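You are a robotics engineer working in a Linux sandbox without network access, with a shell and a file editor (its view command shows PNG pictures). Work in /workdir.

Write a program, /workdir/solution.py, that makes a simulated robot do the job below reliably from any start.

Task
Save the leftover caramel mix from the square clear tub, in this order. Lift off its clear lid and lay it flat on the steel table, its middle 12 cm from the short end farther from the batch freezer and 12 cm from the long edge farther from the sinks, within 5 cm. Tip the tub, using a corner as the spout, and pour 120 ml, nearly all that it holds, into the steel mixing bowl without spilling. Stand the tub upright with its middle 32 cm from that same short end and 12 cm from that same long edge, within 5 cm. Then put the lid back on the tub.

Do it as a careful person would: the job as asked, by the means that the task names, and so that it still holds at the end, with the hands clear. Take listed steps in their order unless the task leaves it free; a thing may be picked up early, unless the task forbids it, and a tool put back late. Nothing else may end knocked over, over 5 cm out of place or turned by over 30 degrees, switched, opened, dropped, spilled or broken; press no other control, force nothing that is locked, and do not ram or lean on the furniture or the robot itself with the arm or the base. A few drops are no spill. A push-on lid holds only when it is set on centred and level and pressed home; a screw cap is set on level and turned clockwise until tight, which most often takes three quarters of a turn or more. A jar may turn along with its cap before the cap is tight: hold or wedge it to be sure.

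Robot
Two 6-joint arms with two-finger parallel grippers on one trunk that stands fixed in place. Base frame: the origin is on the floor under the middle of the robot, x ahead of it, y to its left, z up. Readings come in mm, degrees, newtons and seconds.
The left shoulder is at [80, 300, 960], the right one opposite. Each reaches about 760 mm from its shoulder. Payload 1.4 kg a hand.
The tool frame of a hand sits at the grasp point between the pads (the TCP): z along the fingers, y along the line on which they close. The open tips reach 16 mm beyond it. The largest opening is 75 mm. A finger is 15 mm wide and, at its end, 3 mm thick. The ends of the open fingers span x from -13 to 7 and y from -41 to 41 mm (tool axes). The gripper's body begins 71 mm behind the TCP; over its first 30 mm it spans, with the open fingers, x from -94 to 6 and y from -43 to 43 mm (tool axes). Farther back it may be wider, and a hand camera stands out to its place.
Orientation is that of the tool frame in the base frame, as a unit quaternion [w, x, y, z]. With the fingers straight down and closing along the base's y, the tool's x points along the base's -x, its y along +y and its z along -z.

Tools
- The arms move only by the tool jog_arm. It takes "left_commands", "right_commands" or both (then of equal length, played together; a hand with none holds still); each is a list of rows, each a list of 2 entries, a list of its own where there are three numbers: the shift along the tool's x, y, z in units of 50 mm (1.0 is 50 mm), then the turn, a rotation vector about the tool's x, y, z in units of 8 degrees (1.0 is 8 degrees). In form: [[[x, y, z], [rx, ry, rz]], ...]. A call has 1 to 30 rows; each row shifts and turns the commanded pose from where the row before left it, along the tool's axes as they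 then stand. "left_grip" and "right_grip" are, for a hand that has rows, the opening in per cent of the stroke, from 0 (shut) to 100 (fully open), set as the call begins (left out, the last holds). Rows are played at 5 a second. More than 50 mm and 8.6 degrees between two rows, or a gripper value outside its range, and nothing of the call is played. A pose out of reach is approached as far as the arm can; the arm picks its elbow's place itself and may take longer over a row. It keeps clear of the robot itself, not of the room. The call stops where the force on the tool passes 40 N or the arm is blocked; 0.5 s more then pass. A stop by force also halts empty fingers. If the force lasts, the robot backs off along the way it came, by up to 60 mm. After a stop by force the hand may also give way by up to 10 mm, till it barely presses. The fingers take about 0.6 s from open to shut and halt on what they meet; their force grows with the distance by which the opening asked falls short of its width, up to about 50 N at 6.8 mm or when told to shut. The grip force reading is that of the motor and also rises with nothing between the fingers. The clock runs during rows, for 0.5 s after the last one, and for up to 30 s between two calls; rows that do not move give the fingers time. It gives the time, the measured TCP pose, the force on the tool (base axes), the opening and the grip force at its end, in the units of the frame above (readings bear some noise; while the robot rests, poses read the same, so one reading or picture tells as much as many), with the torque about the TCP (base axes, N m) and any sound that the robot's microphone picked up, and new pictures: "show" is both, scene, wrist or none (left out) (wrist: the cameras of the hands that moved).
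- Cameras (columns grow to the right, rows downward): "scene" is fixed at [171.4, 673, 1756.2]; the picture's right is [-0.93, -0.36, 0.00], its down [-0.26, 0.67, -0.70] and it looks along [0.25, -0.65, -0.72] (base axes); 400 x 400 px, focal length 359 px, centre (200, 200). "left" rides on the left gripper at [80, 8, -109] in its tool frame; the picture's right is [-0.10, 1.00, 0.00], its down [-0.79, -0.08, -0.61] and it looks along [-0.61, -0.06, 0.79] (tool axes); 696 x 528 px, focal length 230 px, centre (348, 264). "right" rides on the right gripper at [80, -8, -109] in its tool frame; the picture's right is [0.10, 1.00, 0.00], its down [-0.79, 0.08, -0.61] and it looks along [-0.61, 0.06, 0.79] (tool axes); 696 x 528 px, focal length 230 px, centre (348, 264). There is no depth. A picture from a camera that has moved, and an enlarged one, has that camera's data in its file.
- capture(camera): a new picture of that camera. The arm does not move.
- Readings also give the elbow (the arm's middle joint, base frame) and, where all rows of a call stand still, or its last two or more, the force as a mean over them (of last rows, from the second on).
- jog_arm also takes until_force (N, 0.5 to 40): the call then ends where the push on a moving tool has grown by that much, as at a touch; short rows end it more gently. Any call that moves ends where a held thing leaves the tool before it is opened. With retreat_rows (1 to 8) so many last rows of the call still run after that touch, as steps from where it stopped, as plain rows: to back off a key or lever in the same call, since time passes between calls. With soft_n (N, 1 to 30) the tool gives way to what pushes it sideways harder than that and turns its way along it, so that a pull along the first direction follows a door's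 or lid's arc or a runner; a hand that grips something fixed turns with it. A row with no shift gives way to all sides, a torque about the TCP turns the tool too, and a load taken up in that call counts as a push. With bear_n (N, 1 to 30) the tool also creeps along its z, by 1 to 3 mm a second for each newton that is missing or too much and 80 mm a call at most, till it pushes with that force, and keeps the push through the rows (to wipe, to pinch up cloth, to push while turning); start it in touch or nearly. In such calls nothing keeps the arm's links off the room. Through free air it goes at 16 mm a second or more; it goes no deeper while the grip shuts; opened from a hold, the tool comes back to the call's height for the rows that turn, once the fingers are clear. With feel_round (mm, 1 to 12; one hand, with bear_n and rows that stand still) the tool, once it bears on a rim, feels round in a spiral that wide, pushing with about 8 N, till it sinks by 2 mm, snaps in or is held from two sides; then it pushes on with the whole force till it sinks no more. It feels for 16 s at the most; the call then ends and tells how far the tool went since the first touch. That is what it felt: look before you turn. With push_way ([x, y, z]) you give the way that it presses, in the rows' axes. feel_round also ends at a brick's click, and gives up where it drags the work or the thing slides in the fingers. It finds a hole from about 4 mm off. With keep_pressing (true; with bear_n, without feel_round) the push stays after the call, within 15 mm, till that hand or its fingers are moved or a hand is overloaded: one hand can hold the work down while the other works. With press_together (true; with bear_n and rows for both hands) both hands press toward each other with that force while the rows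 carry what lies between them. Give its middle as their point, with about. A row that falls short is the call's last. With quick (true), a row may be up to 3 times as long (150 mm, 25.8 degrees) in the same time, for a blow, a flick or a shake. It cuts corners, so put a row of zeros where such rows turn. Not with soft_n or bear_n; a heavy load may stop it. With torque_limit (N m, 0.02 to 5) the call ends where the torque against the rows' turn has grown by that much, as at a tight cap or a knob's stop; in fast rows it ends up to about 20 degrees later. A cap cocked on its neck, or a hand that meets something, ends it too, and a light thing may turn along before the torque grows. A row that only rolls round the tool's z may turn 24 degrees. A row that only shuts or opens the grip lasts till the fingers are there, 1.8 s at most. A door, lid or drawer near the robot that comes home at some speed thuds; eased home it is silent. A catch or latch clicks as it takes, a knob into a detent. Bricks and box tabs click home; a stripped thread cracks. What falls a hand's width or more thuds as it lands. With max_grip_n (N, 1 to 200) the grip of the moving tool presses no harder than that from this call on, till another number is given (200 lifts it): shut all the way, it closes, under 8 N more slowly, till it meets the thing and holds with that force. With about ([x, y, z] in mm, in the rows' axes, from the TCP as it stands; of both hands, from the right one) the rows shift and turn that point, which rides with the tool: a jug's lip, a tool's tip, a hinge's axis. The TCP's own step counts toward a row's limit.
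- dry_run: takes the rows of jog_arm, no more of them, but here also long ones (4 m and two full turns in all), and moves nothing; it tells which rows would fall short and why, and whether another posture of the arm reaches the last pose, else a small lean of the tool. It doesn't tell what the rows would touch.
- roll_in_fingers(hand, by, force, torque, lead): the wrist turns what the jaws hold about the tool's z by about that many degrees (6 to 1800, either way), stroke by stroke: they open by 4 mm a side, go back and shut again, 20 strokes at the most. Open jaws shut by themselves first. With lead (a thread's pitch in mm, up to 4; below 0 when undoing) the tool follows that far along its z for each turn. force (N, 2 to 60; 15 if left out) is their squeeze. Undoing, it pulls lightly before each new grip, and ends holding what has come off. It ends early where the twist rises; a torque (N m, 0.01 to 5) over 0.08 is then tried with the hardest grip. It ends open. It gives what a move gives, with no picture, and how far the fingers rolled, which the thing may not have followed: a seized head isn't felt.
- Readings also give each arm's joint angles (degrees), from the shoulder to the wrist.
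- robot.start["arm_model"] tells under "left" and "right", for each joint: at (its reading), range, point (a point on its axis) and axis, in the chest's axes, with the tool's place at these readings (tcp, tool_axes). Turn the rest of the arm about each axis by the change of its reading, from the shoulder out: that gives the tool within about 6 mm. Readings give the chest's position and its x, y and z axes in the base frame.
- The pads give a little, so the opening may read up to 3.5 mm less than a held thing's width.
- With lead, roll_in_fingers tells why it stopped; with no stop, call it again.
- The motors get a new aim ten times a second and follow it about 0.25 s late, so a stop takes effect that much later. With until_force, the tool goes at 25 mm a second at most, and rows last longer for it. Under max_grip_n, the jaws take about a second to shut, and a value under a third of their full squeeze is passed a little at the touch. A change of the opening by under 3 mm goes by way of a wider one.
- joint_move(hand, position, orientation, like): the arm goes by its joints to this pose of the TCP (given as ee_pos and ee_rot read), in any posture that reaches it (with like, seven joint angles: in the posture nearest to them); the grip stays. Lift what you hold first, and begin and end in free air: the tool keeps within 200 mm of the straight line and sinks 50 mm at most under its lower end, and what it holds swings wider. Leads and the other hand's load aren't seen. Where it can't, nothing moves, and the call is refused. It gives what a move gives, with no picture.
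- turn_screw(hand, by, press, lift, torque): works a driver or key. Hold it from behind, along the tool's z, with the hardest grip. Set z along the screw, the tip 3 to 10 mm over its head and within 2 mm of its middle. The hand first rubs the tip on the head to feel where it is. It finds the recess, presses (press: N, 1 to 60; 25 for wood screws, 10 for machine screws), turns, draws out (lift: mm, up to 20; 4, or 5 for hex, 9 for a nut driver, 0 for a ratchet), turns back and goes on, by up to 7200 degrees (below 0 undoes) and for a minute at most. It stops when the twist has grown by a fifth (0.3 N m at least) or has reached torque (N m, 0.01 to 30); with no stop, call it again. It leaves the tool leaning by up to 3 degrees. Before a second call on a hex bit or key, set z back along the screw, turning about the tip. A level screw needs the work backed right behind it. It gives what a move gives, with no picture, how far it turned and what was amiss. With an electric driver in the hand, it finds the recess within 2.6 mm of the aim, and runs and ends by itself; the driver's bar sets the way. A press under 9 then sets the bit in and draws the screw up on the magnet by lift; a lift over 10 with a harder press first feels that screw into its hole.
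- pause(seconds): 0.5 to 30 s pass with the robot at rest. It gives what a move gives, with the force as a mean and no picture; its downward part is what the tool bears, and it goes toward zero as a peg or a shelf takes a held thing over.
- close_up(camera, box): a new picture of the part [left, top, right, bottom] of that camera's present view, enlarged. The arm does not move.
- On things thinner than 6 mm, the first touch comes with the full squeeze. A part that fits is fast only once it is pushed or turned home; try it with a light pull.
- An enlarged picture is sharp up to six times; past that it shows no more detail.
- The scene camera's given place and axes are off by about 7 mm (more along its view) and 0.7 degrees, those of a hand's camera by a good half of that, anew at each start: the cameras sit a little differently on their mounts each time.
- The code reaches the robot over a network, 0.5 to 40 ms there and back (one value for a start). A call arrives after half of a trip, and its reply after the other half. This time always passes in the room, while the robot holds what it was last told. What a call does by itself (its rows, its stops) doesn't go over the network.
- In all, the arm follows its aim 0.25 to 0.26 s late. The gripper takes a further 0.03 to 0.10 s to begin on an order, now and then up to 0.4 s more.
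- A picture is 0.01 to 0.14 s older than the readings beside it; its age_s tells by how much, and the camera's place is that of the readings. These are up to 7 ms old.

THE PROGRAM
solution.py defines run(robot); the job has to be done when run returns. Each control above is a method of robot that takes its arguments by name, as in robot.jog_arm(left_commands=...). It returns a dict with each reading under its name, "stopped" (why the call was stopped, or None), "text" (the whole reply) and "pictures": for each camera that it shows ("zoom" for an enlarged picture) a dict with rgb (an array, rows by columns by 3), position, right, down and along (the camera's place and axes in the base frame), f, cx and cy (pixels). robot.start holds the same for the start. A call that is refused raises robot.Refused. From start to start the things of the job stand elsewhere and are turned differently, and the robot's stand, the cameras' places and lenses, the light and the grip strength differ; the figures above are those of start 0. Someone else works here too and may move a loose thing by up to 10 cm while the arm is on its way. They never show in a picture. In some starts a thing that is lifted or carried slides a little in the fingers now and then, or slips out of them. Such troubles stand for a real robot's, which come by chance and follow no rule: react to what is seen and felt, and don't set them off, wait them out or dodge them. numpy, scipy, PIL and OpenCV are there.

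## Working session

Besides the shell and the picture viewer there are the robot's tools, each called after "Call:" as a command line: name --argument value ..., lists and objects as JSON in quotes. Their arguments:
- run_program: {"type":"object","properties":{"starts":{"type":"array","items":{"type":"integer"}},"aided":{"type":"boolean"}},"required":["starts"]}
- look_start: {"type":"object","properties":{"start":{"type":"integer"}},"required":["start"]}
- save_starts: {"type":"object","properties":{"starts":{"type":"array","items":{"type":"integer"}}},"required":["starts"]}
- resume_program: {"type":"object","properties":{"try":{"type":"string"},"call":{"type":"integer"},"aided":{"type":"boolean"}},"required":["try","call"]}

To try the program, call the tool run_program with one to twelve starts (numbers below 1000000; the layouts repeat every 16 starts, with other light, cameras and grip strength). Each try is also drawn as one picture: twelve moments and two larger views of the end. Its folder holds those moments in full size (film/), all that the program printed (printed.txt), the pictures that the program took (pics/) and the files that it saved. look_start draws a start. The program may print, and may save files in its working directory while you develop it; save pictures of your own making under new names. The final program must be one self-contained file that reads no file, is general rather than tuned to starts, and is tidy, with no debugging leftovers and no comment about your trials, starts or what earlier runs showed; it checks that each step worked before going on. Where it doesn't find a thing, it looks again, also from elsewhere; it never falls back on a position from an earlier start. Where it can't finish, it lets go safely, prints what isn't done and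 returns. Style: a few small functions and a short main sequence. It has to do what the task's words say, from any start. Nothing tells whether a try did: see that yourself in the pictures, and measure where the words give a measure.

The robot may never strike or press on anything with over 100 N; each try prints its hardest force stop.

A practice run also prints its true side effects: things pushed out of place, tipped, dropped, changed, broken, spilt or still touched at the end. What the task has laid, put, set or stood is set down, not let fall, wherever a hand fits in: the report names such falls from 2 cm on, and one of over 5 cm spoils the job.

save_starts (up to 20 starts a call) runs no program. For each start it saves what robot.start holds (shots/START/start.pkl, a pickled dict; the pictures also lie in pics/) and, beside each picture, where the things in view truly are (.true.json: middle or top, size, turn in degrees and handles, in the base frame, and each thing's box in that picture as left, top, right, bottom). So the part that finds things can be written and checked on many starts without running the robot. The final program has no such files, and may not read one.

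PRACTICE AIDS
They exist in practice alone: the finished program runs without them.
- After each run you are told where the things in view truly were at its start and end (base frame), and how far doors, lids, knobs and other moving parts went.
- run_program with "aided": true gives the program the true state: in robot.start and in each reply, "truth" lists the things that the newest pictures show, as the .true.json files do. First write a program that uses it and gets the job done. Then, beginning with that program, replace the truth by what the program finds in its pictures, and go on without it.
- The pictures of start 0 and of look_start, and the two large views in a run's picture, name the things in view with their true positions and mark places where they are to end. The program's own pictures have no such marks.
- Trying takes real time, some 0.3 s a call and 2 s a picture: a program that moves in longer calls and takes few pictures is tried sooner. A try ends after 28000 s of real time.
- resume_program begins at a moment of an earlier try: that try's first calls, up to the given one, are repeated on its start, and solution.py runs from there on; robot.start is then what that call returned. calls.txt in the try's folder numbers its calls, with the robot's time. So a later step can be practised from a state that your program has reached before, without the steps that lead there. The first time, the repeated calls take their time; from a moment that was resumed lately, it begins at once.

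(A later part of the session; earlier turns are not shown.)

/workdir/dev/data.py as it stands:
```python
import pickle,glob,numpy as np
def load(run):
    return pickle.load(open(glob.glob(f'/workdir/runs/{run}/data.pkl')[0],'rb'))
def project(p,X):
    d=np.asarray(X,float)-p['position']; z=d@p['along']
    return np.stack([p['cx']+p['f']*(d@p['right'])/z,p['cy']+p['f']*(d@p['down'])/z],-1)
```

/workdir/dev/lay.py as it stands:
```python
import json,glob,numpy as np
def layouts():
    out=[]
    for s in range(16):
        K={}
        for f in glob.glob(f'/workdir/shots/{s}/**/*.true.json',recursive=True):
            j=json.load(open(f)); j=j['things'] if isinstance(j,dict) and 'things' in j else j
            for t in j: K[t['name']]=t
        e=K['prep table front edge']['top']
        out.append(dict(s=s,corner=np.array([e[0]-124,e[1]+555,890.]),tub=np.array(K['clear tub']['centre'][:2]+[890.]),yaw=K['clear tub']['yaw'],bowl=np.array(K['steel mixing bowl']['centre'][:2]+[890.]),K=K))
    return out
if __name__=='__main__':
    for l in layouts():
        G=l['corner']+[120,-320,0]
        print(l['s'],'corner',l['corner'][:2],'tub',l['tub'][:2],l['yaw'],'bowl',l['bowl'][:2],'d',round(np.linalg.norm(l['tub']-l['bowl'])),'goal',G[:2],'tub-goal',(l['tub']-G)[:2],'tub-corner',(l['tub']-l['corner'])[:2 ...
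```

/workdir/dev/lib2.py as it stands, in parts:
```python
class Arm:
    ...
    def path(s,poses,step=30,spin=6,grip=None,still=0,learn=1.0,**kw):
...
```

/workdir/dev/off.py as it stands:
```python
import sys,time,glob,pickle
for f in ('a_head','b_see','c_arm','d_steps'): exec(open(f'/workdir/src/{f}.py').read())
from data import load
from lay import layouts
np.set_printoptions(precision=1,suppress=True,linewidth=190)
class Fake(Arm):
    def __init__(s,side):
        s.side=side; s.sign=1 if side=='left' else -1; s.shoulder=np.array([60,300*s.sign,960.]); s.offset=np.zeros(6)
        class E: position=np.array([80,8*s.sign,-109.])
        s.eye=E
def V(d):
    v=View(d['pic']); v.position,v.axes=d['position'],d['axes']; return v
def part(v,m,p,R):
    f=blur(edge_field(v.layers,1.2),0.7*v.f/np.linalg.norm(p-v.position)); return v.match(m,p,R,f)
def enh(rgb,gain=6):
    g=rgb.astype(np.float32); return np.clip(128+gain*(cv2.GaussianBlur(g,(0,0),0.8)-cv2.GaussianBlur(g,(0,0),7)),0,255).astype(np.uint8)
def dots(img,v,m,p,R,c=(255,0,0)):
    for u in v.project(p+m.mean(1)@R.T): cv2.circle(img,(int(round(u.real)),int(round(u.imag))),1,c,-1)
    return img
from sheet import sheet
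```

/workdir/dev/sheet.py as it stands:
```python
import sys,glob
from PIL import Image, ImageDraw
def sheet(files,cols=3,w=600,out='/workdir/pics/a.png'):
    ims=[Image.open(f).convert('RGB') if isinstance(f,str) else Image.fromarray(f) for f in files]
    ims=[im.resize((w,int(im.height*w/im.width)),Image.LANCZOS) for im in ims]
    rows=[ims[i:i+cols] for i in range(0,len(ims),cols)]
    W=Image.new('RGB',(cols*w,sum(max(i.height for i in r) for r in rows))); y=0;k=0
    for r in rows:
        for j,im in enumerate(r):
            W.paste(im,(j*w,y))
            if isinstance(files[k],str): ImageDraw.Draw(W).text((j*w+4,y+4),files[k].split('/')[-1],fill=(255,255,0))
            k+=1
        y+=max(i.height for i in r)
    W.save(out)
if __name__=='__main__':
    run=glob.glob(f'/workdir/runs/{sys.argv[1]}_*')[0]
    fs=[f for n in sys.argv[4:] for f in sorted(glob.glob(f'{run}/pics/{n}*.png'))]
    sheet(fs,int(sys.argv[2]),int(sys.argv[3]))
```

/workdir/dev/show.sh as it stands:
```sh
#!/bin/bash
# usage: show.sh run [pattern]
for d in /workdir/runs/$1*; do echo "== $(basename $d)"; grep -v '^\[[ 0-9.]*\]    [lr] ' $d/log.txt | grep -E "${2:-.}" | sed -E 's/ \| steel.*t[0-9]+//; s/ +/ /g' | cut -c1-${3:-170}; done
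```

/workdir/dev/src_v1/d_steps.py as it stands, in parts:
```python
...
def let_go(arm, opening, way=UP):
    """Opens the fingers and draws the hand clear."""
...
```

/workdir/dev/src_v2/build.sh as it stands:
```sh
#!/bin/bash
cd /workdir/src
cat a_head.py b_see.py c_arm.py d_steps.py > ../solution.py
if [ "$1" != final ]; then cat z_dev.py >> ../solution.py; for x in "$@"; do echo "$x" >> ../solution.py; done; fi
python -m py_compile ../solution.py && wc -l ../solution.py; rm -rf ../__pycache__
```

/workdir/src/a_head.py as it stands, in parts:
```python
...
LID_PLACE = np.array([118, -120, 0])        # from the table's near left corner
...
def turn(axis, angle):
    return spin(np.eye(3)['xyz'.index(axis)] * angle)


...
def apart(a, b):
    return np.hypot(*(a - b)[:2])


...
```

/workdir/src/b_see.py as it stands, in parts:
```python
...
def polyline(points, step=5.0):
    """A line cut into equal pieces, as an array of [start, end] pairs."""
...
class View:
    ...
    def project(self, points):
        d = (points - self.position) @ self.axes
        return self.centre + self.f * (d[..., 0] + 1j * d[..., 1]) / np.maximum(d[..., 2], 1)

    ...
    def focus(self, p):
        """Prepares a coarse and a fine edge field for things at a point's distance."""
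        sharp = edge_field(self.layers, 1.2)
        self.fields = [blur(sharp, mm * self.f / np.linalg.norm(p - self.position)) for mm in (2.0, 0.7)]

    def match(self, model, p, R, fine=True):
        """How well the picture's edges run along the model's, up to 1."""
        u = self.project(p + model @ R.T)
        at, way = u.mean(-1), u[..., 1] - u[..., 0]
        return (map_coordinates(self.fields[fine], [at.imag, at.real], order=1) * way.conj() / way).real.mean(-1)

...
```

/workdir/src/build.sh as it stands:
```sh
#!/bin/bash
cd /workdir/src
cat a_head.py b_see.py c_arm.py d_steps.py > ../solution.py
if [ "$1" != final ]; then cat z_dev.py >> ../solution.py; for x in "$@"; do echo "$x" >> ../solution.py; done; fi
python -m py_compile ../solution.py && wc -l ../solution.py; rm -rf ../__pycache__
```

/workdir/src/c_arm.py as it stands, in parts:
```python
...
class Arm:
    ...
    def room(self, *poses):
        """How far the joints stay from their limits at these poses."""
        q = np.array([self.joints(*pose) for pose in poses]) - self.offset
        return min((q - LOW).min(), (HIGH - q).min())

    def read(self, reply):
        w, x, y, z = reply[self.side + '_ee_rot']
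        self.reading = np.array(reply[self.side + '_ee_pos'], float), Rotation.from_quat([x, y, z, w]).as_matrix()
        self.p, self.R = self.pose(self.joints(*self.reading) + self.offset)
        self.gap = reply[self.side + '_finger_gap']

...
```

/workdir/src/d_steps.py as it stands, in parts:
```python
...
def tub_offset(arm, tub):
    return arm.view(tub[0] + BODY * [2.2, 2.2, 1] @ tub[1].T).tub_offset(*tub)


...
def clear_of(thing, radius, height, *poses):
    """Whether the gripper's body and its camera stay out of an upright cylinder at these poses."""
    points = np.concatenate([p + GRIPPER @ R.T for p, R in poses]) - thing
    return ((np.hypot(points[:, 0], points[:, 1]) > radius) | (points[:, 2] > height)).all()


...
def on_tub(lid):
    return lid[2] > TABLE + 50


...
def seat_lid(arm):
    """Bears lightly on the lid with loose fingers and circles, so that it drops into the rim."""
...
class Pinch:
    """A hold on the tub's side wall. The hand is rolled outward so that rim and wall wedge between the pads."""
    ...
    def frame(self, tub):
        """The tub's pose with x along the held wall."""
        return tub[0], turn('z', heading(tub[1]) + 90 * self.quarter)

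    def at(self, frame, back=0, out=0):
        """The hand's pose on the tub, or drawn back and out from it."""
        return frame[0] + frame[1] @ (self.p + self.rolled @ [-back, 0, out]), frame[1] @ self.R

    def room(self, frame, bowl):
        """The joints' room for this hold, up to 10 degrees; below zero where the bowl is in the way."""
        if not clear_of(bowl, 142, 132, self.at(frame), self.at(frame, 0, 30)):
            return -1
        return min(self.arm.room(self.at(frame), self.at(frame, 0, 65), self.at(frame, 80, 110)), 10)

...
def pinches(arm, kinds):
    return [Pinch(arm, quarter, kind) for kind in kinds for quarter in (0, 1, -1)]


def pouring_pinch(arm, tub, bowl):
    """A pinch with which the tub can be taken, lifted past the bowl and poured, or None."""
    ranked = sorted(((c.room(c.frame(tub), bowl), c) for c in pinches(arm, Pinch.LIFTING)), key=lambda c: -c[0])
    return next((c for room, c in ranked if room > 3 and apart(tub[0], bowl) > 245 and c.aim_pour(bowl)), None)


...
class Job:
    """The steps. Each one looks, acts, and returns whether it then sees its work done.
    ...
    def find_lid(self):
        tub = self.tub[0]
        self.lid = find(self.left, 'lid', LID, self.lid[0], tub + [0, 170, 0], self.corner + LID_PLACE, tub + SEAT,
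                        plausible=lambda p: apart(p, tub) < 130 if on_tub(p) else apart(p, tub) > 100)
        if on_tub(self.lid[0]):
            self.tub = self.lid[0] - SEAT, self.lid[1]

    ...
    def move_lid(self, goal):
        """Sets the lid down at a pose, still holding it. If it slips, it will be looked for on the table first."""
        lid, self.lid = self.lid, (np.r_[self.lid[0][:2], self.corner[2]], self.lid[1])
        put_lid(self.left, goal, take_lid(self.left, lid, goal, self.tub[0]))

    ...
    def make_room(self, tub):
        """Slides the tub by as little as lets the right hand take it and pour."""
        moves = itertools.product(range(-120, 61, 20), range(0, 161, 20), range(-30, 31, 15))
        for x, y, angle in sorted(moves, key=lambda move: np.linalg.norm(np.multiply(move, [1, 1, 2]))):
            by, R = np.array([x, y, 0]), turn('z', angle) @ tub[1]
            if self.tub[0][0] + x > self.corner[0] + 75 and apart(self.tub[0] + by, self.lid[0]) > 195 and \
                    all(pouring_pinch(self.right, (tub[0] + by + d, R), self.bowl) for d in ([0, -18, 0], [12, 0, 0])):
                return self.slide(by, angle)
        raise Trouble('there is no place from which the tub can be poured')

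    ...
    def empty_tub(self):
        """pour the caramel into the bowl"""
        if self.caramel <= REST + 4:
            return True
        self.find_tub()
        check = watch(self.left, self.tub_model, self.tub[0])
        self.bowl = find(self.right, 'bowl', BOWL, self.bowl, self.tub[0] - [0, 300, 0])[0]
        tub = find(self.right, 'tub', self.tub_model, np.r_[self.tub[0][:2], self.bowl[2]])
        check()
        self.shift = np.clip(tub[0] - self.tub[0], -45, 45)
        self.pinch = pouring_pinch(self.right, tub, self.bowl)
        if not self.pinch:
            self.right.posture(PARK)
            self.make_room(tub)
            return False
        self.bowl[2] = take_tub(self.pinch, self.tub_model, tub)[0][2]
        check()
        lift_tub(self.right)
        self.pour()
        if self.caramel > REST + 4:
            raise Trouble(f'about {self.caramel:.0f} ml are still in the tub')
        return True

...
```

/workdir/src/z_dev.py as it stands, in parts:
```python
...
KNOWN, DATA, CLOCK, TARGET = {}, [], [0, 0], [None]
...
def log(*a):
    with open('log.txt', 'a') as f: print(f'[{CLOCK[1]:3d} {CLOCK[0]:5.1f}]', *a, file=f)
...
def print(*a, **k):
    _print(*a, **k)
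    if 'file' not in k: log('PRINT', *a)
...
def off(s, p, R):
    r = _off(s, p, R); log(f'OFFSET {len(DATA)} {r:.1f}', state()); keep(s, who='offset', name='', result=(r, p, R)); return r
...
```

```bash
cd /workdir/dev && for r in 018 019 020 022; do ./show.sh $r 'find.spot BOWL|take_tub.confirm' 190; done | awk '/==/{print;next} /BOWL/{b=$0; next} {if(b!=""){sub(/.*err/,"",b); t=$0; sub(/.*err/,"",t); print "  bowl" b " | tub" t; b=""}}' | sed 's/yaw [-0-9.]*//g' | paste -sd' ' | sed 's/==/\n/g' | cut -c1-220
cat > t26.py <<'E'
exec(open('off.py').read())
a=Fake('right')
BODYPTS=np.array([*itertools.product(np.arange(6,-71,-19),(-43,43),(-71,-86,-101,-130)),(90,-20,-109),(90,20,-109)])
def gapto(c,fr,bowl):
    P=np.concatenate([p+BODYPTS@R.T for p,R in (c.at(fr,0,o) for o in (0,15,30,45,65))])-bowl
    return np.hypot(np.maximum(np.hypot(P[:,0],P[:,1])-130,0),np.maximum(P[:,2]-125,0)).min()
for l in layouts():
    tub=(l['tub'],turn('z',l['yaw'])); c=pouring_pinch(a,tub,l['bowl'])
    opts=[(k,round(gapto(q,q.frame(tub),l['bowl'])),round(min(a.room(q.at(q.frame(tub)),q.at(q.frame(tub),0,65),q.at(q.frame(tub),80,110)),10))) for k,q in enumerate(pinches(a,Pinch.LIFTING))]
    print(l['s'],round(apart(l['tub'],l['bowl'])),None if c is None else round(gapto(c,c.frame(tub),l['bowl'])),[o for o in opts if o[2]>3])
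E
python t26.py
```

```text
 018_start0 
 018_start1 
 018_start12 
 018_start14 
 018_start3 
 018_start4 
 018_start8 
 018_start9 
 019_start0 
 019_start12 
 019_start4 
 019_start8 
 020_start2   bowl [14.2 -2.7 -3.4]  | tub [19.8 -9.3 -1.8]    bowl [11.3 6.1 -1.5]  | tub [ 23.4 -10. -4. ]    bowl [14.4 -2.9 -3.6]  | tub [4. 1.7 4. ]  
 020_start4   bowl [ -9.2 -16.8 2.3]  | tub [-13.4 -12.2 6.6]  
 020_start5   bowl [7.9 0.2 5.2]  | tub [5.1 1.7 5.6]  
 020_start8   bowl [11. -1.9 -0.3]  | tub [ 1.4 -6.1 5.3]  
 022_start0   bowl [15.2 -4.1 -3.9]  | tub [6. 5.7 0.9]  
 022_start1   bowl [10.5 4.5 -1.6]  | tub [ 3. -1.3 3.4]  
 022_start3   bowl [10.3 -7. -2.6]  | tub [ 0.2 -3.8 5.7]  
 022_start6   bowl [ 5.9 -1.2 4.8]  | tub [ 3.2 -0.4 1.4]  
 022_start7   bowl [-1.2 -6.6 9.7]  | tub [-3.8 -4.1 8.2]  
 022_start9   bowl [31.6 -2.9 -1.3]  | tub [14.4 3.3 3.7]    bowl [31.3 -2. -2.9]  | tub [17.7 -0.1 6.2]    bowl [29.6 5.5 0.9]  | tub [20.1 0.5 5.3] 
0 253 9 [(0, 8, 10), (3, 9, 10), (6, 8, 10), (9, 10, 10)]
1 334 70 [(0, 70, 10), (3, 67, 10), (6, 73, 10), (9, 66, 10)]
2 231 None [(0, 0, 10), (3, 0, 10), (6, 0, 10), (9, 0, 10)]
3 354 74 [(0, 74, 10), (3, 70, 10), (6, 79, 10), (9, 67, 10)]
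4 299 41 [(0, 41, 10), (3, 40, 10), (6, 42, 10), (9, 40, 10)]
5 326 36 [(0, 36, 10), (3, 31, 10), (6, 41, 10), (9, 29, 10)]
6 265 16 [(0, 16, 10), (3, 17, 10), (6, 16, 10), (9, 17, 10)]
7 352 91 [(0, 91, 10), (3, 91, 10), (6, 93, 10), (9, 89, 10)]
8 325 51 [(1, 51, 10), (4, 47, 10), (7, 55, 10), (10, 44, 10)]
9 253 None [(0, 0, 10), (3, 0, 10), (6, 0, 10), (9, 0, 10)]
10 297 34 [(0, 34, 10), (3, 32, 10), (6, 38, 10), (9, 31, 10)]
11 270 21 [(0, 21, 10), (3, 21, 10), (6, 21, 10), (9, 21, 10)]
12 291 5 [(1, 3, 10), (4, 0, 10), (7, 5, 10), (10, 0, 10)]
13 372 99 [(0, 99, 10), (3, 94, 10), (6, 105, 10), (9, 91, 10)]
14 245 17 [(0, 17, 10), (3, 20, 10), (6, 15, 10), (9, 21, 10)]
15 288 8 [(0, 7, 10), (3, 1, 10), (6, 8, 10), (9, 1, 10)]
```

```bash
cd /workdir/dev && cat > t27.py <<'E'
exec(open('off.py').read())
D=load('022_start9'); ims=[]
for k in (33,36,37):
    ims.append(D[k]['pic']['rgb'])
for k in (33,36,37):
    ims.append(enh(D[k]['pic']['rgb'],5))
sheet(ims,3,620)
E
python t27.py
```

```text
(no output)
```

View /workdir/pics/a.png

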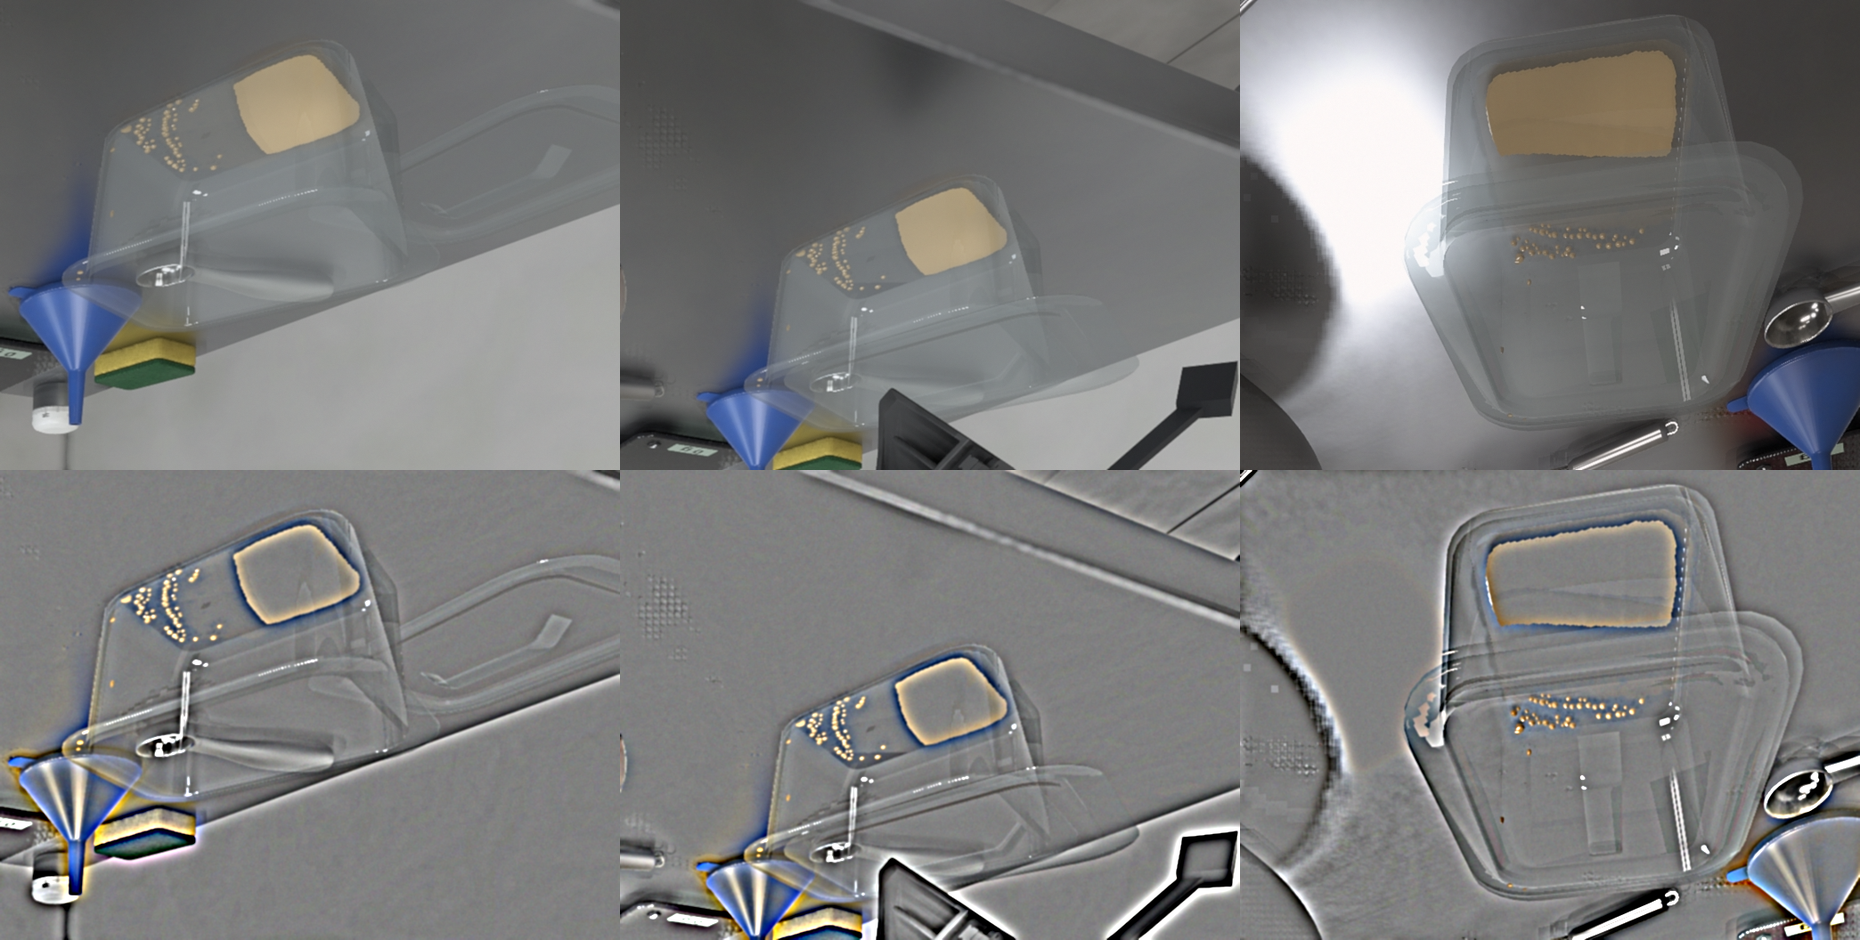

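```bash
cd /workdir/dev && cat > t28.py <<'E'
exec(open('off.py').read())
ims=[]
def crop(v,p,R,half=55,n=420):
    u=v.project(p+[0,0,10]); h=half*v.f/np.linalg.norm(p-v.position); s=n/(2*h)
    M=np.array([[s,0,n/2-s*u.real],[0,s,n/2-s*u.imag]]); g=cv2.warpAffine(v.rgb,M,(n,n),flags=cv2.INTER_CUBIC).astype(np.float32)
    e=np.clip(128+7*(cv2.GaussianBlur(g,(0,0),1.2)-cv2.GaussianBlur(g,(0,0),25)),0,255).astype(np.uint8)
    for c in itertools.product((-30,30),(-9.3,9.3),(17,4)):
        w=v.project(p+R@np.array(c)); w=M@[w.real,w.imag,1]; cv2.circle(e,(int(w[0]),int(w[1])),2,(255,0,0) if c[2]>10 else (0,0,255),-1)
    return e
for r in ('022_start9','022_start0','020_start8','022_start1'):
    D=[d for d in load(r) if d['name']=='LID' and d['who']=='find.spot']
    for d in (D[0],D[1],D[-1]):
        ims.append(crop(V(d),*d['result'][1:]))
sheet(ims,6,315)
E
python t28.py
```

```text
(no output)
```

View /workdir/pics/a.png

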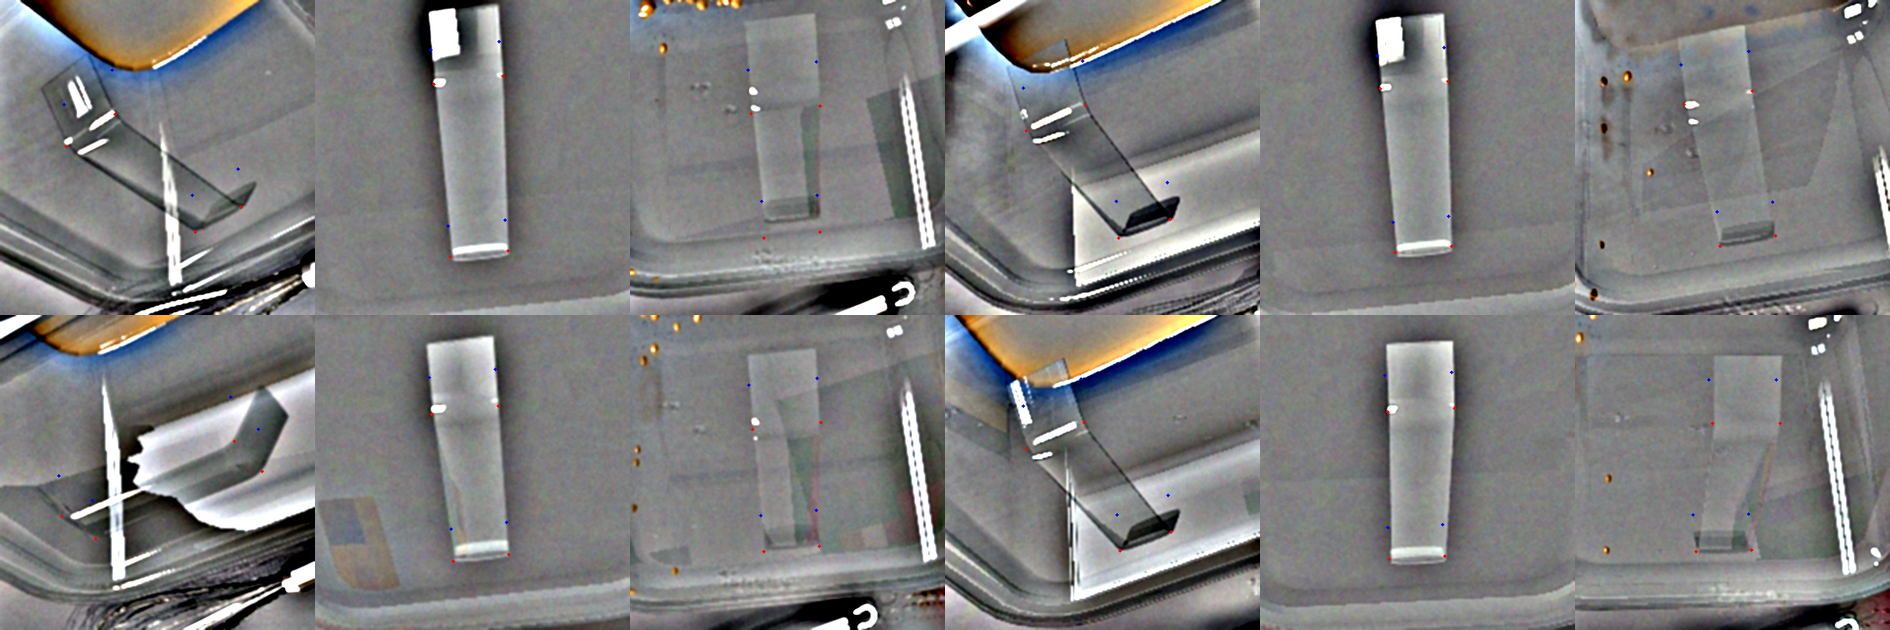

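```bash
cd /workdir/dev && cat > t29.py <<'E'
exec(open('off.py').read())
import os
S=[]
for r in sorted(glob.glob('/workdir/runs/02[02]_*')):
    for d in load(os.path.basename(r)):
        if d['name']=='LID' and d['who']=='find.spot' and d['result'][0]>0.5:
            v=V(d); _,p,R=d['result']; v.focus(p); v.layers=None
            if (p-v.position)@R[:,0]<0: R=R@turn('z',180)
            S.append((v,p,R,on_tub(p)))
print(len(S))
def score(m): return np.mean([v.match(m,p,R) for v,p,R,_ in S])
res=[]
for a in np.arange(36,56,1.):
    for z in np.arange(0,9,1.):
        m=polyline([[-30,-9.3,17],[-a,-9.3,z],[-a,9.3,z],[-30,9.3,17]],2.5); res.append((round(score(m),3),a,z))
print(sorted(res)[::-1][:8])
_,a,z=max(res)
for w in (8,8.5,9,9.3,9.6,10,10.5): print(w,round(score(np.concatenate([polyline([[-a,s*w,z],[-30,s*w,17],[30,s*w,17]],2.5) for s in (1,-1)])),3),end='; ')
print()
for x in range(26,36): print(x,[round(score(polyline([[s*x,-9,17],[s*x,9,17]],2.5)),2) for s in (1,-1)],end='; ')
print('\nfar ramp',score(polyline([[30,-9.3,17],[a,-9.3,z],[a,9.3,z],[30,9.3,17]],2.5)))
E
python t29.py
```

```text
41
[(np.float64(0.62), np.float64(41.0), np.float64(5.0)), (np.float64(0.612), np.float64(42.0), np.float64(6.0)), (np.float64(0.611), np.float64(40.0), np.float64(4.0)), (np.float64(0.598), np.float64(40.0), np.float64(3.0)), (np.float64(0.594), np.float64(42.0), np.float64(7.0)), (np.float64(0.594), np.float64(41.0), np.float64(6.0)), (np.float64(0.592), np.float64(39.0), np.float64(2.0)), (np.float64(0.587), np.float64(43.0), np.float64(7.0))]
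8 0.378; 8.5 0.548; 9 0.638; 9.3 0.64; 9.6 0.601; 10 0.49; 10.5 0.299; 
26 [np.float64(0.33), np.float64(0.29)]; 27 [np.float64(0.41), np.float64(0.28)]; 28 [np.float64(0.47), np.float64(0.27)]; 29 [np.float64(0.56), np.float64(0.27)]; 30 [np.float64(0.68), np.float64(0.21)]; 31 [np.float64(0.73), np.float64(0.17)]; 32 [np.float64(0.68), np.float64(0.18)]; 33 [np.float64(0.53), np.float64(0.18)]; 34 [np.float64(0.33), np.float64(0.1)]; 35 [np.float64(0.2), np.float64(-0.04)]; 
far ramp 0.3359727978367798
```

```bash
cd /workdir/src && cp -r ../src ../dev/src_v3 && python - <<'E'
import re
s=open('d_steps.py').read()
s=s.replace("if not clear_of(bowl, 142, 132, self.at(frame), self.at(frame, 0, 30)):","if not clear_of(bowl, 153, 142, *(self.at(frame, 0, out) for out in (0, 25, 50))):")
s=s.replace("for d in ([0, -18, 0], [12, 0, 0])):","for d in ([0, -25, 0], [15, -10, 0])):")
s=s.replace("""        self.shift = np.clip(tub[0] - self.tub[0], -45, 45)
""","""        self.shift, self.bowl[2] = np.clip(tub[0] - self.tub[0], -45, 45), tub[0][2]
""")
open('d_steps.py','w').write(s)
E
cat >> z_dev.py <<'E'
SAMPLE = None
_withdraw = Job.withdraw
def sample(job):
    if not SAMPLE or traceback.extract_stack()[-2].name != 'run': return _withdraw(job)
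    rng = np.random.default_rng(int(job.corner[0] * 100))
    seat = job.lid
    for k in range(SAMPLE):
        try:
            jiggle = k % 3 == 2
            r, a = (rng.uniform(9, 18), rng.uniform(0, 6.28)) if jiggle else (rng.uniform(4, 14), rng.uniform(0, 6.28))
            e, yaw = np.array([r * np.cos(a), r * np.sin(a), 0]), rng.uniform(-7, 7) if jiggle else rng.uniform(-3, 3)
            log('SAMPLE', k, e, round(yaw, 1), 'jiggle' if jiggle else '')
            goal = seat[0] + e, turn('z', yaw) @ seat[1]
            job.move_lid(goal); job.lid = seat
            if jiggle: seat_lid(job.left)
            job.left.let_go(); job.find_lid(); tub_offset(job.left, job.tub)
            if jiggle and KNOWN['pan lid']['centre'][2] < 997: seat = job.lid
        except Trouble as t:
            log('PRINT sample trouble', t); _withdraw(job); job.find_lid()
    _withdraw(job)
Job.withdraw = sample
E
cat > ../dev/t30.py <<'E'
exec(open('/workdir/dev/off.py').read())
class J(Job):
    def __init__(s,l):
        s.left,s.right=Fake('left'),Fake('right'); s.tub=(l['tub'],turn('z',l['yaw'])); s.bowl=l['bowl'].copy(); s.corner=l['corner']; s.lid=(l['corner']+LID_PLACE,np.eye(3))
    def slide(s,by,angle):
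        mv=lambda f:(f[0]+by,turn('z',angle)@f[1])
        print('   slide',by,angle,[round(max(min(c.room(c.frame(s.tub),s.bowl),c.room(mv(c.frame(s.tub)),s.bowl)) for c in pinches(a,Pinch.SLIDING))) for a in (s.left,s.right)])
for l in layouts():
    j=J(l); t=time.time(); c=pouring_pinch(j.right,j.tub,j.bowl); print(l['s'],c is not None)
    if not c: j.make_room(j.tub); print('   ',round(time.time()-t,1),'s')
E
python ../dev/t30.py; ./build.sh "PEEK = True" "SAMPLE = 6"
```

```text
0 False
   slide [ 0 20  0] -15 [10, 10]
    0.0 s
1 True
2 False
   slide [-20  40   0] -15 [10, -1]
    0.1 s
3 True
4 True
5 True
6 False
   slide [-20  20   0] 0 [10, 10]
    0.0 s
7 True
8 True
9 False
   slide [ 0 60  0] -15 [10, -1]
    0.1 s
10 True
11 True
12 False
   slide [20 40  0] 0 [10, -1]
    0.1 s
13 True
14 True
15 False
   slide [ 0 40  0] 0 [10, -1]
    0.1 s
982 ../solution.py
```

Call:
run_program --starts '[10,11,12,13,14,15]' --aided true

```text
start 10: the program ran to its end; ended at 359 s after 315 calls; force stops 0; side effects: none; picture: runs/023_start10/film.png
truly, at the start (base frame, mm): pan lid middle [470.0, 3.0, 996.0], turned 1.0 degrees; prep table front edge top [504.0, -135.0, 890.0], turned -90.0 degrees; clear tub middle [470.0, 3.0, 940.0], turned 1.0 degrees; steel mixing bowl middle [490.0, -293.0, 952.0], turned 173.0 degrees; ice cream scoop middle [675.0, 260.0, 903.0], turned -86.0 degrees
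truly, at the end (base frame, mm): pan lid middle [499.0, 105.0, 996.0], turned -24.0 degrees; prep table front edge top [504.0, -135.0, 890.0], turned -90.0 degrees; clear tub middle [498.0, 106.0, 940.0], turned -23.0 degrees; steel mixing bowl middle [490.0, -293.0, 952.0], turned 173.0 degrees
truly, parts that move: kitchen scale tare button slides from 0 (shut) to 2 (open) mm: -0 at the start, -0 to -0 on the way, -0 at the end
Done.

start 11: the program ran to its end; ended at 448 s after 404 calls; force stops 0; side effects: none; picture: runs/023_start11/film.png
truly, at the start (base frame, mm): pan lid middle [458.0, 20.0, 996.0], turned 4.0 degrees; prep table front edge top [504.0, -135.0, 890.0], turned -90.0 degrees; clear tub middle [458.0, 20.0, 940.0], turned 4.0 degrees; steel mixing bowl middle [530.0, -240.0, 952.0], turned -90.0 degrees; ice cream scoop middle [675.0, 260.0, 903.0], turned -86.0 degrees
truly, at the end (base frame, mm): pan lid middle [502.0, 101.0, 996.0], turned -20.0 degrees; prep table front edge top [504.0, -135.0, 890.0], turned -90.0 degrees; clear tub middle [501.0, 102.0, 940.0], turned -21.0 degrees; steel mixing bowl middle [530.0, -240.0, 952.0], turned -90.0 degrees
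truly, parts that move: kitchen scale tare button slides from 0 (shut) to 2 (open) mm: -0 at the start, -0 to -0 on the way, -0 at the end
Done.

start 12: the program ran to its end; ended at 496 s after 422 calls; force stops 0; side effects: none; picture: runs/023_start12/film.png
truly, at the start (base frame, mm): pan lid middle [566.0, -16.0, 996.0], turned -82.0 degrees; prep table front edge top [504.0, -135.0, 890.0], turned -90.0 degrees; clear tub middle [566.0, -16.0, 940.0], turned -82.0 degrees; steel mixing bowl middle [490.0, -297.0, 952.0], turned -175.0 degrees; ice cream scoop middle [675.0, 260.0, 903.0], turned -86.0 degrees
truly, at the end (base frame, mm): pan lid middle [487.0, 107.0, 999.0], turned -57.0 degrees; prep table front edge top [504.0, -135.0, 890.0], turned -90.0 degrees; clear tub middle [510.0, 112.0, 940.0], turned -53.0 degrees; steel mixing bowl middle [490.0, -297.0, 952.0], turned -175.0 degrees
truly, parts that move: kitchen scale tare button slides from 0 (shut) to 2 (open) mm: -0 at the start, -0 to -0 on the way, -0 at the end
Trouble: the left hand cannot reach [ 245.  -30. 1056.]
Trouble: the left hand missed its hold
Done.

start 13: the program ran to its end; ended at 376 s after 342 calls; force stops 0; side effects: none; picture: runs/023_start13/film.png
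truly, at the start (base frame, mm): pan lid middle [515.0, 88.0, 996.0], turned 175.0 degrees; prep table front edge top [454.0, -85.0, 890.0], turned -90.0 degrees; clear tub middle [515.0, 88.0, 940.0], turned 175.0 degrees; steel mixing bowl middle [445.0, -277.0, 952.0], turned 178.0 degrees; ice cream scoop middle [625.0, 310.0, 903.0], turned -86.0 degrees
truly, at the end (base frame, mm): pan lid middle [462.0, 175.0, 999.0], turned 164.0 degrees; prep table front edge top [454.0, -85.0, 890.0], turned -90.0 degrees; clear tub middle [461.0, 163.0, 940.0], turned 162.0 degrees; steel mixing bowl middle [445.0, -277.0, 952.0], turned 178.0 degrees
truly, parts that move: kitchen scale tare button slides from 0 (shut) to 2 (open) mm: -0 at the start, -0 to -0 on the way, -0 at the end
Done.

start 14: the program ran to its end; ended at 421 s after 374 calls; force stops 0; side effects: none; picture: runs/023_start14/film.png
truly, at the start (base frame, mm): pan lid middle [459.0, -5.0, 996.0], turned 175.0 degrees; prep table front edge top [504.0, -135.0, 890.0], turned -90.0 degrees; clear tub middle [459.0, -5.0, 940.0], turned 175.0 degrees; steel mixing bowl middle [530.0, -240.0, 952.0], turned -90.0 degrees; ice cream scoop middle [675.0, 260.0, 903.0], turned -86.0 degrees
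truly, at the end (base frame, mm): pan lid middle [498.0, 86.0, 998.0], turned 159.0 degrees; prep table front edge top [504.0, -135.0, 890.0], turned -90.0 degrees; clear tub middle [504.0, 97.0, 940.0], turned 159.0 degrees; steel mixing bowl middle [536.0, -314.0, 952.0], turned -91.0 degrees
truly, parts that move: kitchen scale tare button slides from 0 (shut) to 2 (open) mm: -0 at the start, -0 to -0 on the way, -0 at the end
Done.

start 15: the program ran to its end; ended at 449 s after 402 calls; force stops 0; side effects: none; picture: runs/023_start15/film.png
truly, at the start (base frame, mm): pan lid middle [617.0, 35.0, 996.0], turned -174.0 degrees; prep table front edge top [504.0, -135.0, 890.0], turned -90.0 degrees; clear tub middle [617.0, 35.0, 940.0], turned -174.0 degrees; steel mixing bowl middle [530.0, -240.0, 952.0], turned -90.0 degrees; ice cream scoop middle [675.0, 260.0, 903.0], turned -86.0 degrees
truly, at the end (base frame, mm): pan lid middle [481.0, 101.0, 999.0], turned 164.0 degrees; prep table front edge top [504.0, -135.0, 890.0], turned -90.0 degrees; clear tub middle [499.0, 116.0, 940.0], turned 158.0 degrees; steel mixing bowl middle [530.0, -240.0, 952.0], turned -90.0 degrees
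truly, parts that move: kitchen scale tare button slides from 0 (shut) to 2 (open) mm: -0 at the start, -0 to -0 on the way, -0 at the end
Trouble: the left hand missed its hold
Done.
```

```bash
cd /workdir/dev && ./show.sh 023 'PRINT|SAMPLE|OFFSET|POOL' 150 | sed -E 's/\{.*//' | awk '/OFFSET/{o=$0; next} /SAMPLE|PRINT|==/{if(o!="")print o; o=""} {print}' | sed -E 's/^\[ ?([0-9]+) +[0-9.]+\]/\1/; s/pan l //; s/clear //'
```

```text
== 023_start10
81 POOL 9.9 [497, 298, 899] y0 t0 | [461, -181, 1144] y-20 t46 
137 OFFSET 26 1.5 [495, 107, 996] y-22 t0 | [494, 108, 940] y-22 t0
137 SAMPLE 0 [5. 9.3 0. ] -2.4 
165 OFFSET 30 9.5 [499, 116, 999] y-25 t1 | [496, 108, 940] y-22 t0
165 SAMPLE 1 [-0.1 9.2 0. ] 2.5 
193 OFFSET 34 16.6 [495, 126, 999] y-19 t0 | [496, 108, 940] y-22 t0
193 SAMPLE 2 [17.3 0.6 0. ] 4.1 jiggle
224 OFFSET 38 4.7 [504, 109, 998] y-21 t1 | [500, 110, 940] y-22 t0
224 SAMPLE 3 [7.5 2. 0. ] -0.5 
253 OFFSET 42 3.4 [500, 110, 996] y-23 t0 | [500, 110, 940] y-21 t0
253 SAMPLE 4 [-8.8 -7.4 0. ] 1.4 
281 OFFSET 46 18.1 [487, 98, 999] y-20 t1 | [499, 110, 940] y-22 t0
281 SAMPLE 5 [12.8 -2.6 0. ] -6.7 jiggle
313 OFFSET 50 3.0 [499, 105, 996] y-24 t0 | [498, 106, 940] y-23 t0
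315 PRINT Done.
== 023_start11
87 POOL 9.5 [497, 295, 899] y-1 t0 | [486, -133, 1139] y-10 t46 
148 OFFSET 24 1.5 [501, 107, 996] y-19 t0 | [501, 109, 940] y-19 t0
148 SAMPLE 0 [-2.7 9.1 0. ] 1.9 
179 OFFSET 28 12.4 [497, 119, 999] y-17 t2 | [499, 105, 940] y-20 t0
179 SAMPLE 1 [ -2.7 -11.9 0. ] -0.2 
226 OFFSET 44 12.4 [497, 94, 999] y-19 t1 | [499, 105, 940] y-20 t0
226 SAMPLE 2 [ -8.4 -13.7 0. ] 5.3 jiggle
276 OFFSET 60 28.7 [482, 85, 999] y-15 t0 | [499, 105, 940] y-20 t0
276 SAMPLE 3 [-10. 6.6 0. ] -2.7 
324 OFFSET 76 14.8 [488, 114, 999] y-22 t1 | [499, 105, 940] y-20 t0
324 SAMPLE 4 [-6.2 4. 0. ] 1.1 
367 OFFSET 89 8.5 [493, 113, 999] y-17 t1 | [499, 104, 940] y-20 t0
367 SAMPLE 5 [16.4 -6.7 0. ] 2.4 jiggle
402 OFFSET 93 3.0 [502, 101, 996] y-20 t0 | [501, 102, 940] y-21 t0
404 PRINT Done.
== 023_start12
61 OFFSET 11 12.9 [508, 302, 899] y0 t0 | [568, -17, 940] y-71 t0
64 PRINT Trouble: the left hand cannot reach [ 245. -30. 1056.]
124 POOL 19.5 [508, 302, 899] y0 t0 | [465, -175, 1139] y-132 t41 
133 POOL 10.4 [508, 302, 899] y0 t0 | [466, -175, 1139] y-132 t42 
107 OFFSET 28 15.0 [508, 302, 899] y0 t0 | [567, 11, 941] y-72 t1
166 PRINT Trouble: the left hand missed its hold
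219 OFFSET 45 2.1 [509, 111, 996] y-53 t0 | [510, 112, 940] y-53 t0
219 SAMPLE 0 [-1.5 6.2 0. ] -0.8 
251 OFFSET 49 7.6 [503, 111, 999] y-53 t1 | [511, 113, 940] y-53 t0
251 SAMPLE 1 [ 4.2 -0.4 0. ] 2.5 
286 OFFSET 53 13.4 [521, 106, 999] y-51 t1 | [511, 113, 940] y-53 t0
286 SAMPLE 2 [10.8 -7.3 0. ] -6.3 jiggle
320 OFFSET 57 31.8 [514, 82, 999] y-53 t0 | [511, 113, 940] y-53 t0
320 SAMPLE 3 [-8. 6.5 0. ] 0.1 
351 OFFSET 61 3.4 [502, 115, 999] y-53 t1 | [511, 113, 940] y-53 t0
351 SAMPLE 4 [-1.3 -7. 0. ] -1.0 
383 OFFSET 65 10.9 [510, 101, 999] y-54 t1 | [510, 112, 940] y-53 t0
383 SAMPLE 5 [-14.4 -3.4 0. ] -4.5 jiggle
420 OFFSET 69 3.0 [487, 107, 999] y-57 t0 | [510, 112, 940] y-53 t0
422 PRINT Done.
== 023_start13
84 POOL 6.5 [458, 361, 899] y-180 t0 | [412, -162, 1143] y161 t46 
147 OFFSET 24 3.0 [457, 156, 996] y162 t0 | [457, 157, 940] y162 t0
147 SAMPLE 0 [ 5.1 10.9 0. ] -2.6 
178 OFFSET 28 14.8 [463, 172, 999] y160 t2 | [456, 159, 940] y162 t0
178 SAMPLE 1 [-10.7 -7.9 0. ] -0.1 
208 OFFSET 32 16.8 [447, 146, 999] y163 t0 | [456, 159, 940] y162 t0
208 SAMPLE 2 [14.6 3.2 0. ] 3.3 jiggle
243 OFFSET 36 20.0 [477, 165, 999] y166 t0 | [457, 158, 940] y162 t0
243 SAMPLE 3 [-3.5 8.5 0. ] -0.3 
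274 OFFSET 40 12.8 [453, 172, 999] y162 t1 | [457, 158, 940] y162 t0
274 SAMPLE 4 [2.1 5.9 0. ] 0.1 
306 OFFSET 44 9.1 [461, 168, 998] y162 t1 | [458, 159, 940] y162 t0
306 SAMPLE 5 [ 2.6 10.6 0. ] 6.9 jiggle
340 OFFSET 48 10.5 [462, 175, 999] y164 t2 | [461, 163, 940] y162 t0
342 PRINT Done.
== 023_start14
91 POOL 12.1 [499, 296, 899] y180 t0 | [502, -198, 1136] y160 t45 
152 OFFSET 27 2.1 [504, 99, 996] y160 t0 | [503, 98, 940] y160 t0
152 SAMPLE 0 [-4.4 9.2 0. ] 2.8 
182 OFFSET 31 9.6 [499, 106, 999] y163 t2 | [503, 97, 940] y160 t0
182 SAMPLE 1 [1.6 6.5 0. ] 1.7 
212 OFFSET 35 9.5 [506, 107, 998] y161 t1 | [503, 97, 940] y160 t0
212 SAMPLE 2 [-14.3 3.1 0. ] 2.6 jiggle
261 OFFSET 51 53.3 [488, 93, 999] y163 t1 | [500, 103, 940] y159 t0
261 SAMPLE 3 [-7.8 -9.8 0. ] -0.5 
308 OFFSET 67 18.6 [496, 81, 998] y159 t2 | [502, 102, 940] y159 t0
308 SAMPLE 4 [-7.7 0.7 0. ] -0.2 
338 OFFSET 71 14.2 [495, 90, 999] y160 t0 | [503, 101, 940] y159 t0
338 SAMPLE 5 [-5.9 -6.9 0. ] -1.9 jiggle
372 OFFSET 75 12.1 [498, 86, 998] y159 t1 | [504, 97, 940] y159 t0
374 PRINT Done.
== 023_start15
87 POOL 9.2 [496, 301, 899] y179 t0 | [491, -133, 1142] y163 t47 
70 OFFSET 14 4.2 [496, 301, 899] y179 t0 | [620, 34, 941] y173 t1
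121 PRINT Trouble: the left hand missed its hold
168 OFFSET 29 4.5 [499, 106, 996] y158 t0 | [498, 108, 940] y158 t0
168 SAMPLE 0 [-6. -8.3 0. ] 2.9 
198 OFFSET 33 16.2 [493, 94, 998] y161 t2 | [498, 108, 940] y159 t0
198 SAMPLE 1 [ 3.6 -12.3 0. ] 2.9 
230 OFFSET 39 18.2 [502, 90, 999] y160 t2 | [498, 108, 940] y159 t0
230 SAMPLE 2 [-0.7 17.4 0. ] 2.4 jiggle
264 OFFSET 43 17.1 [498, 125, 999] y159 t1 | [501, 110, 940] y160 t0
264 SAMPLE 3 [-12.5 -1.1 0. ] 1.4 
309 OFFSET 59 16.5 [481, 109, 999] y160 t0 | [501, 110, 940] y160 t0
309 SAMPLE 4 [ 8.3 -0.1 0. ] 1.0 
351 OFFSET 72 4.2 [505, 109, 998] y159 t1 | [503, 105, 940] y160 t0
351 SAMPLE 5 [-12.5 -0.3 0. ] 6.3 jiggle
400 OFFSET 88 28.8 [481, 101, 999] y164 t0 | [499, 116, 940] y158 t0
402 PRINT Done.
```

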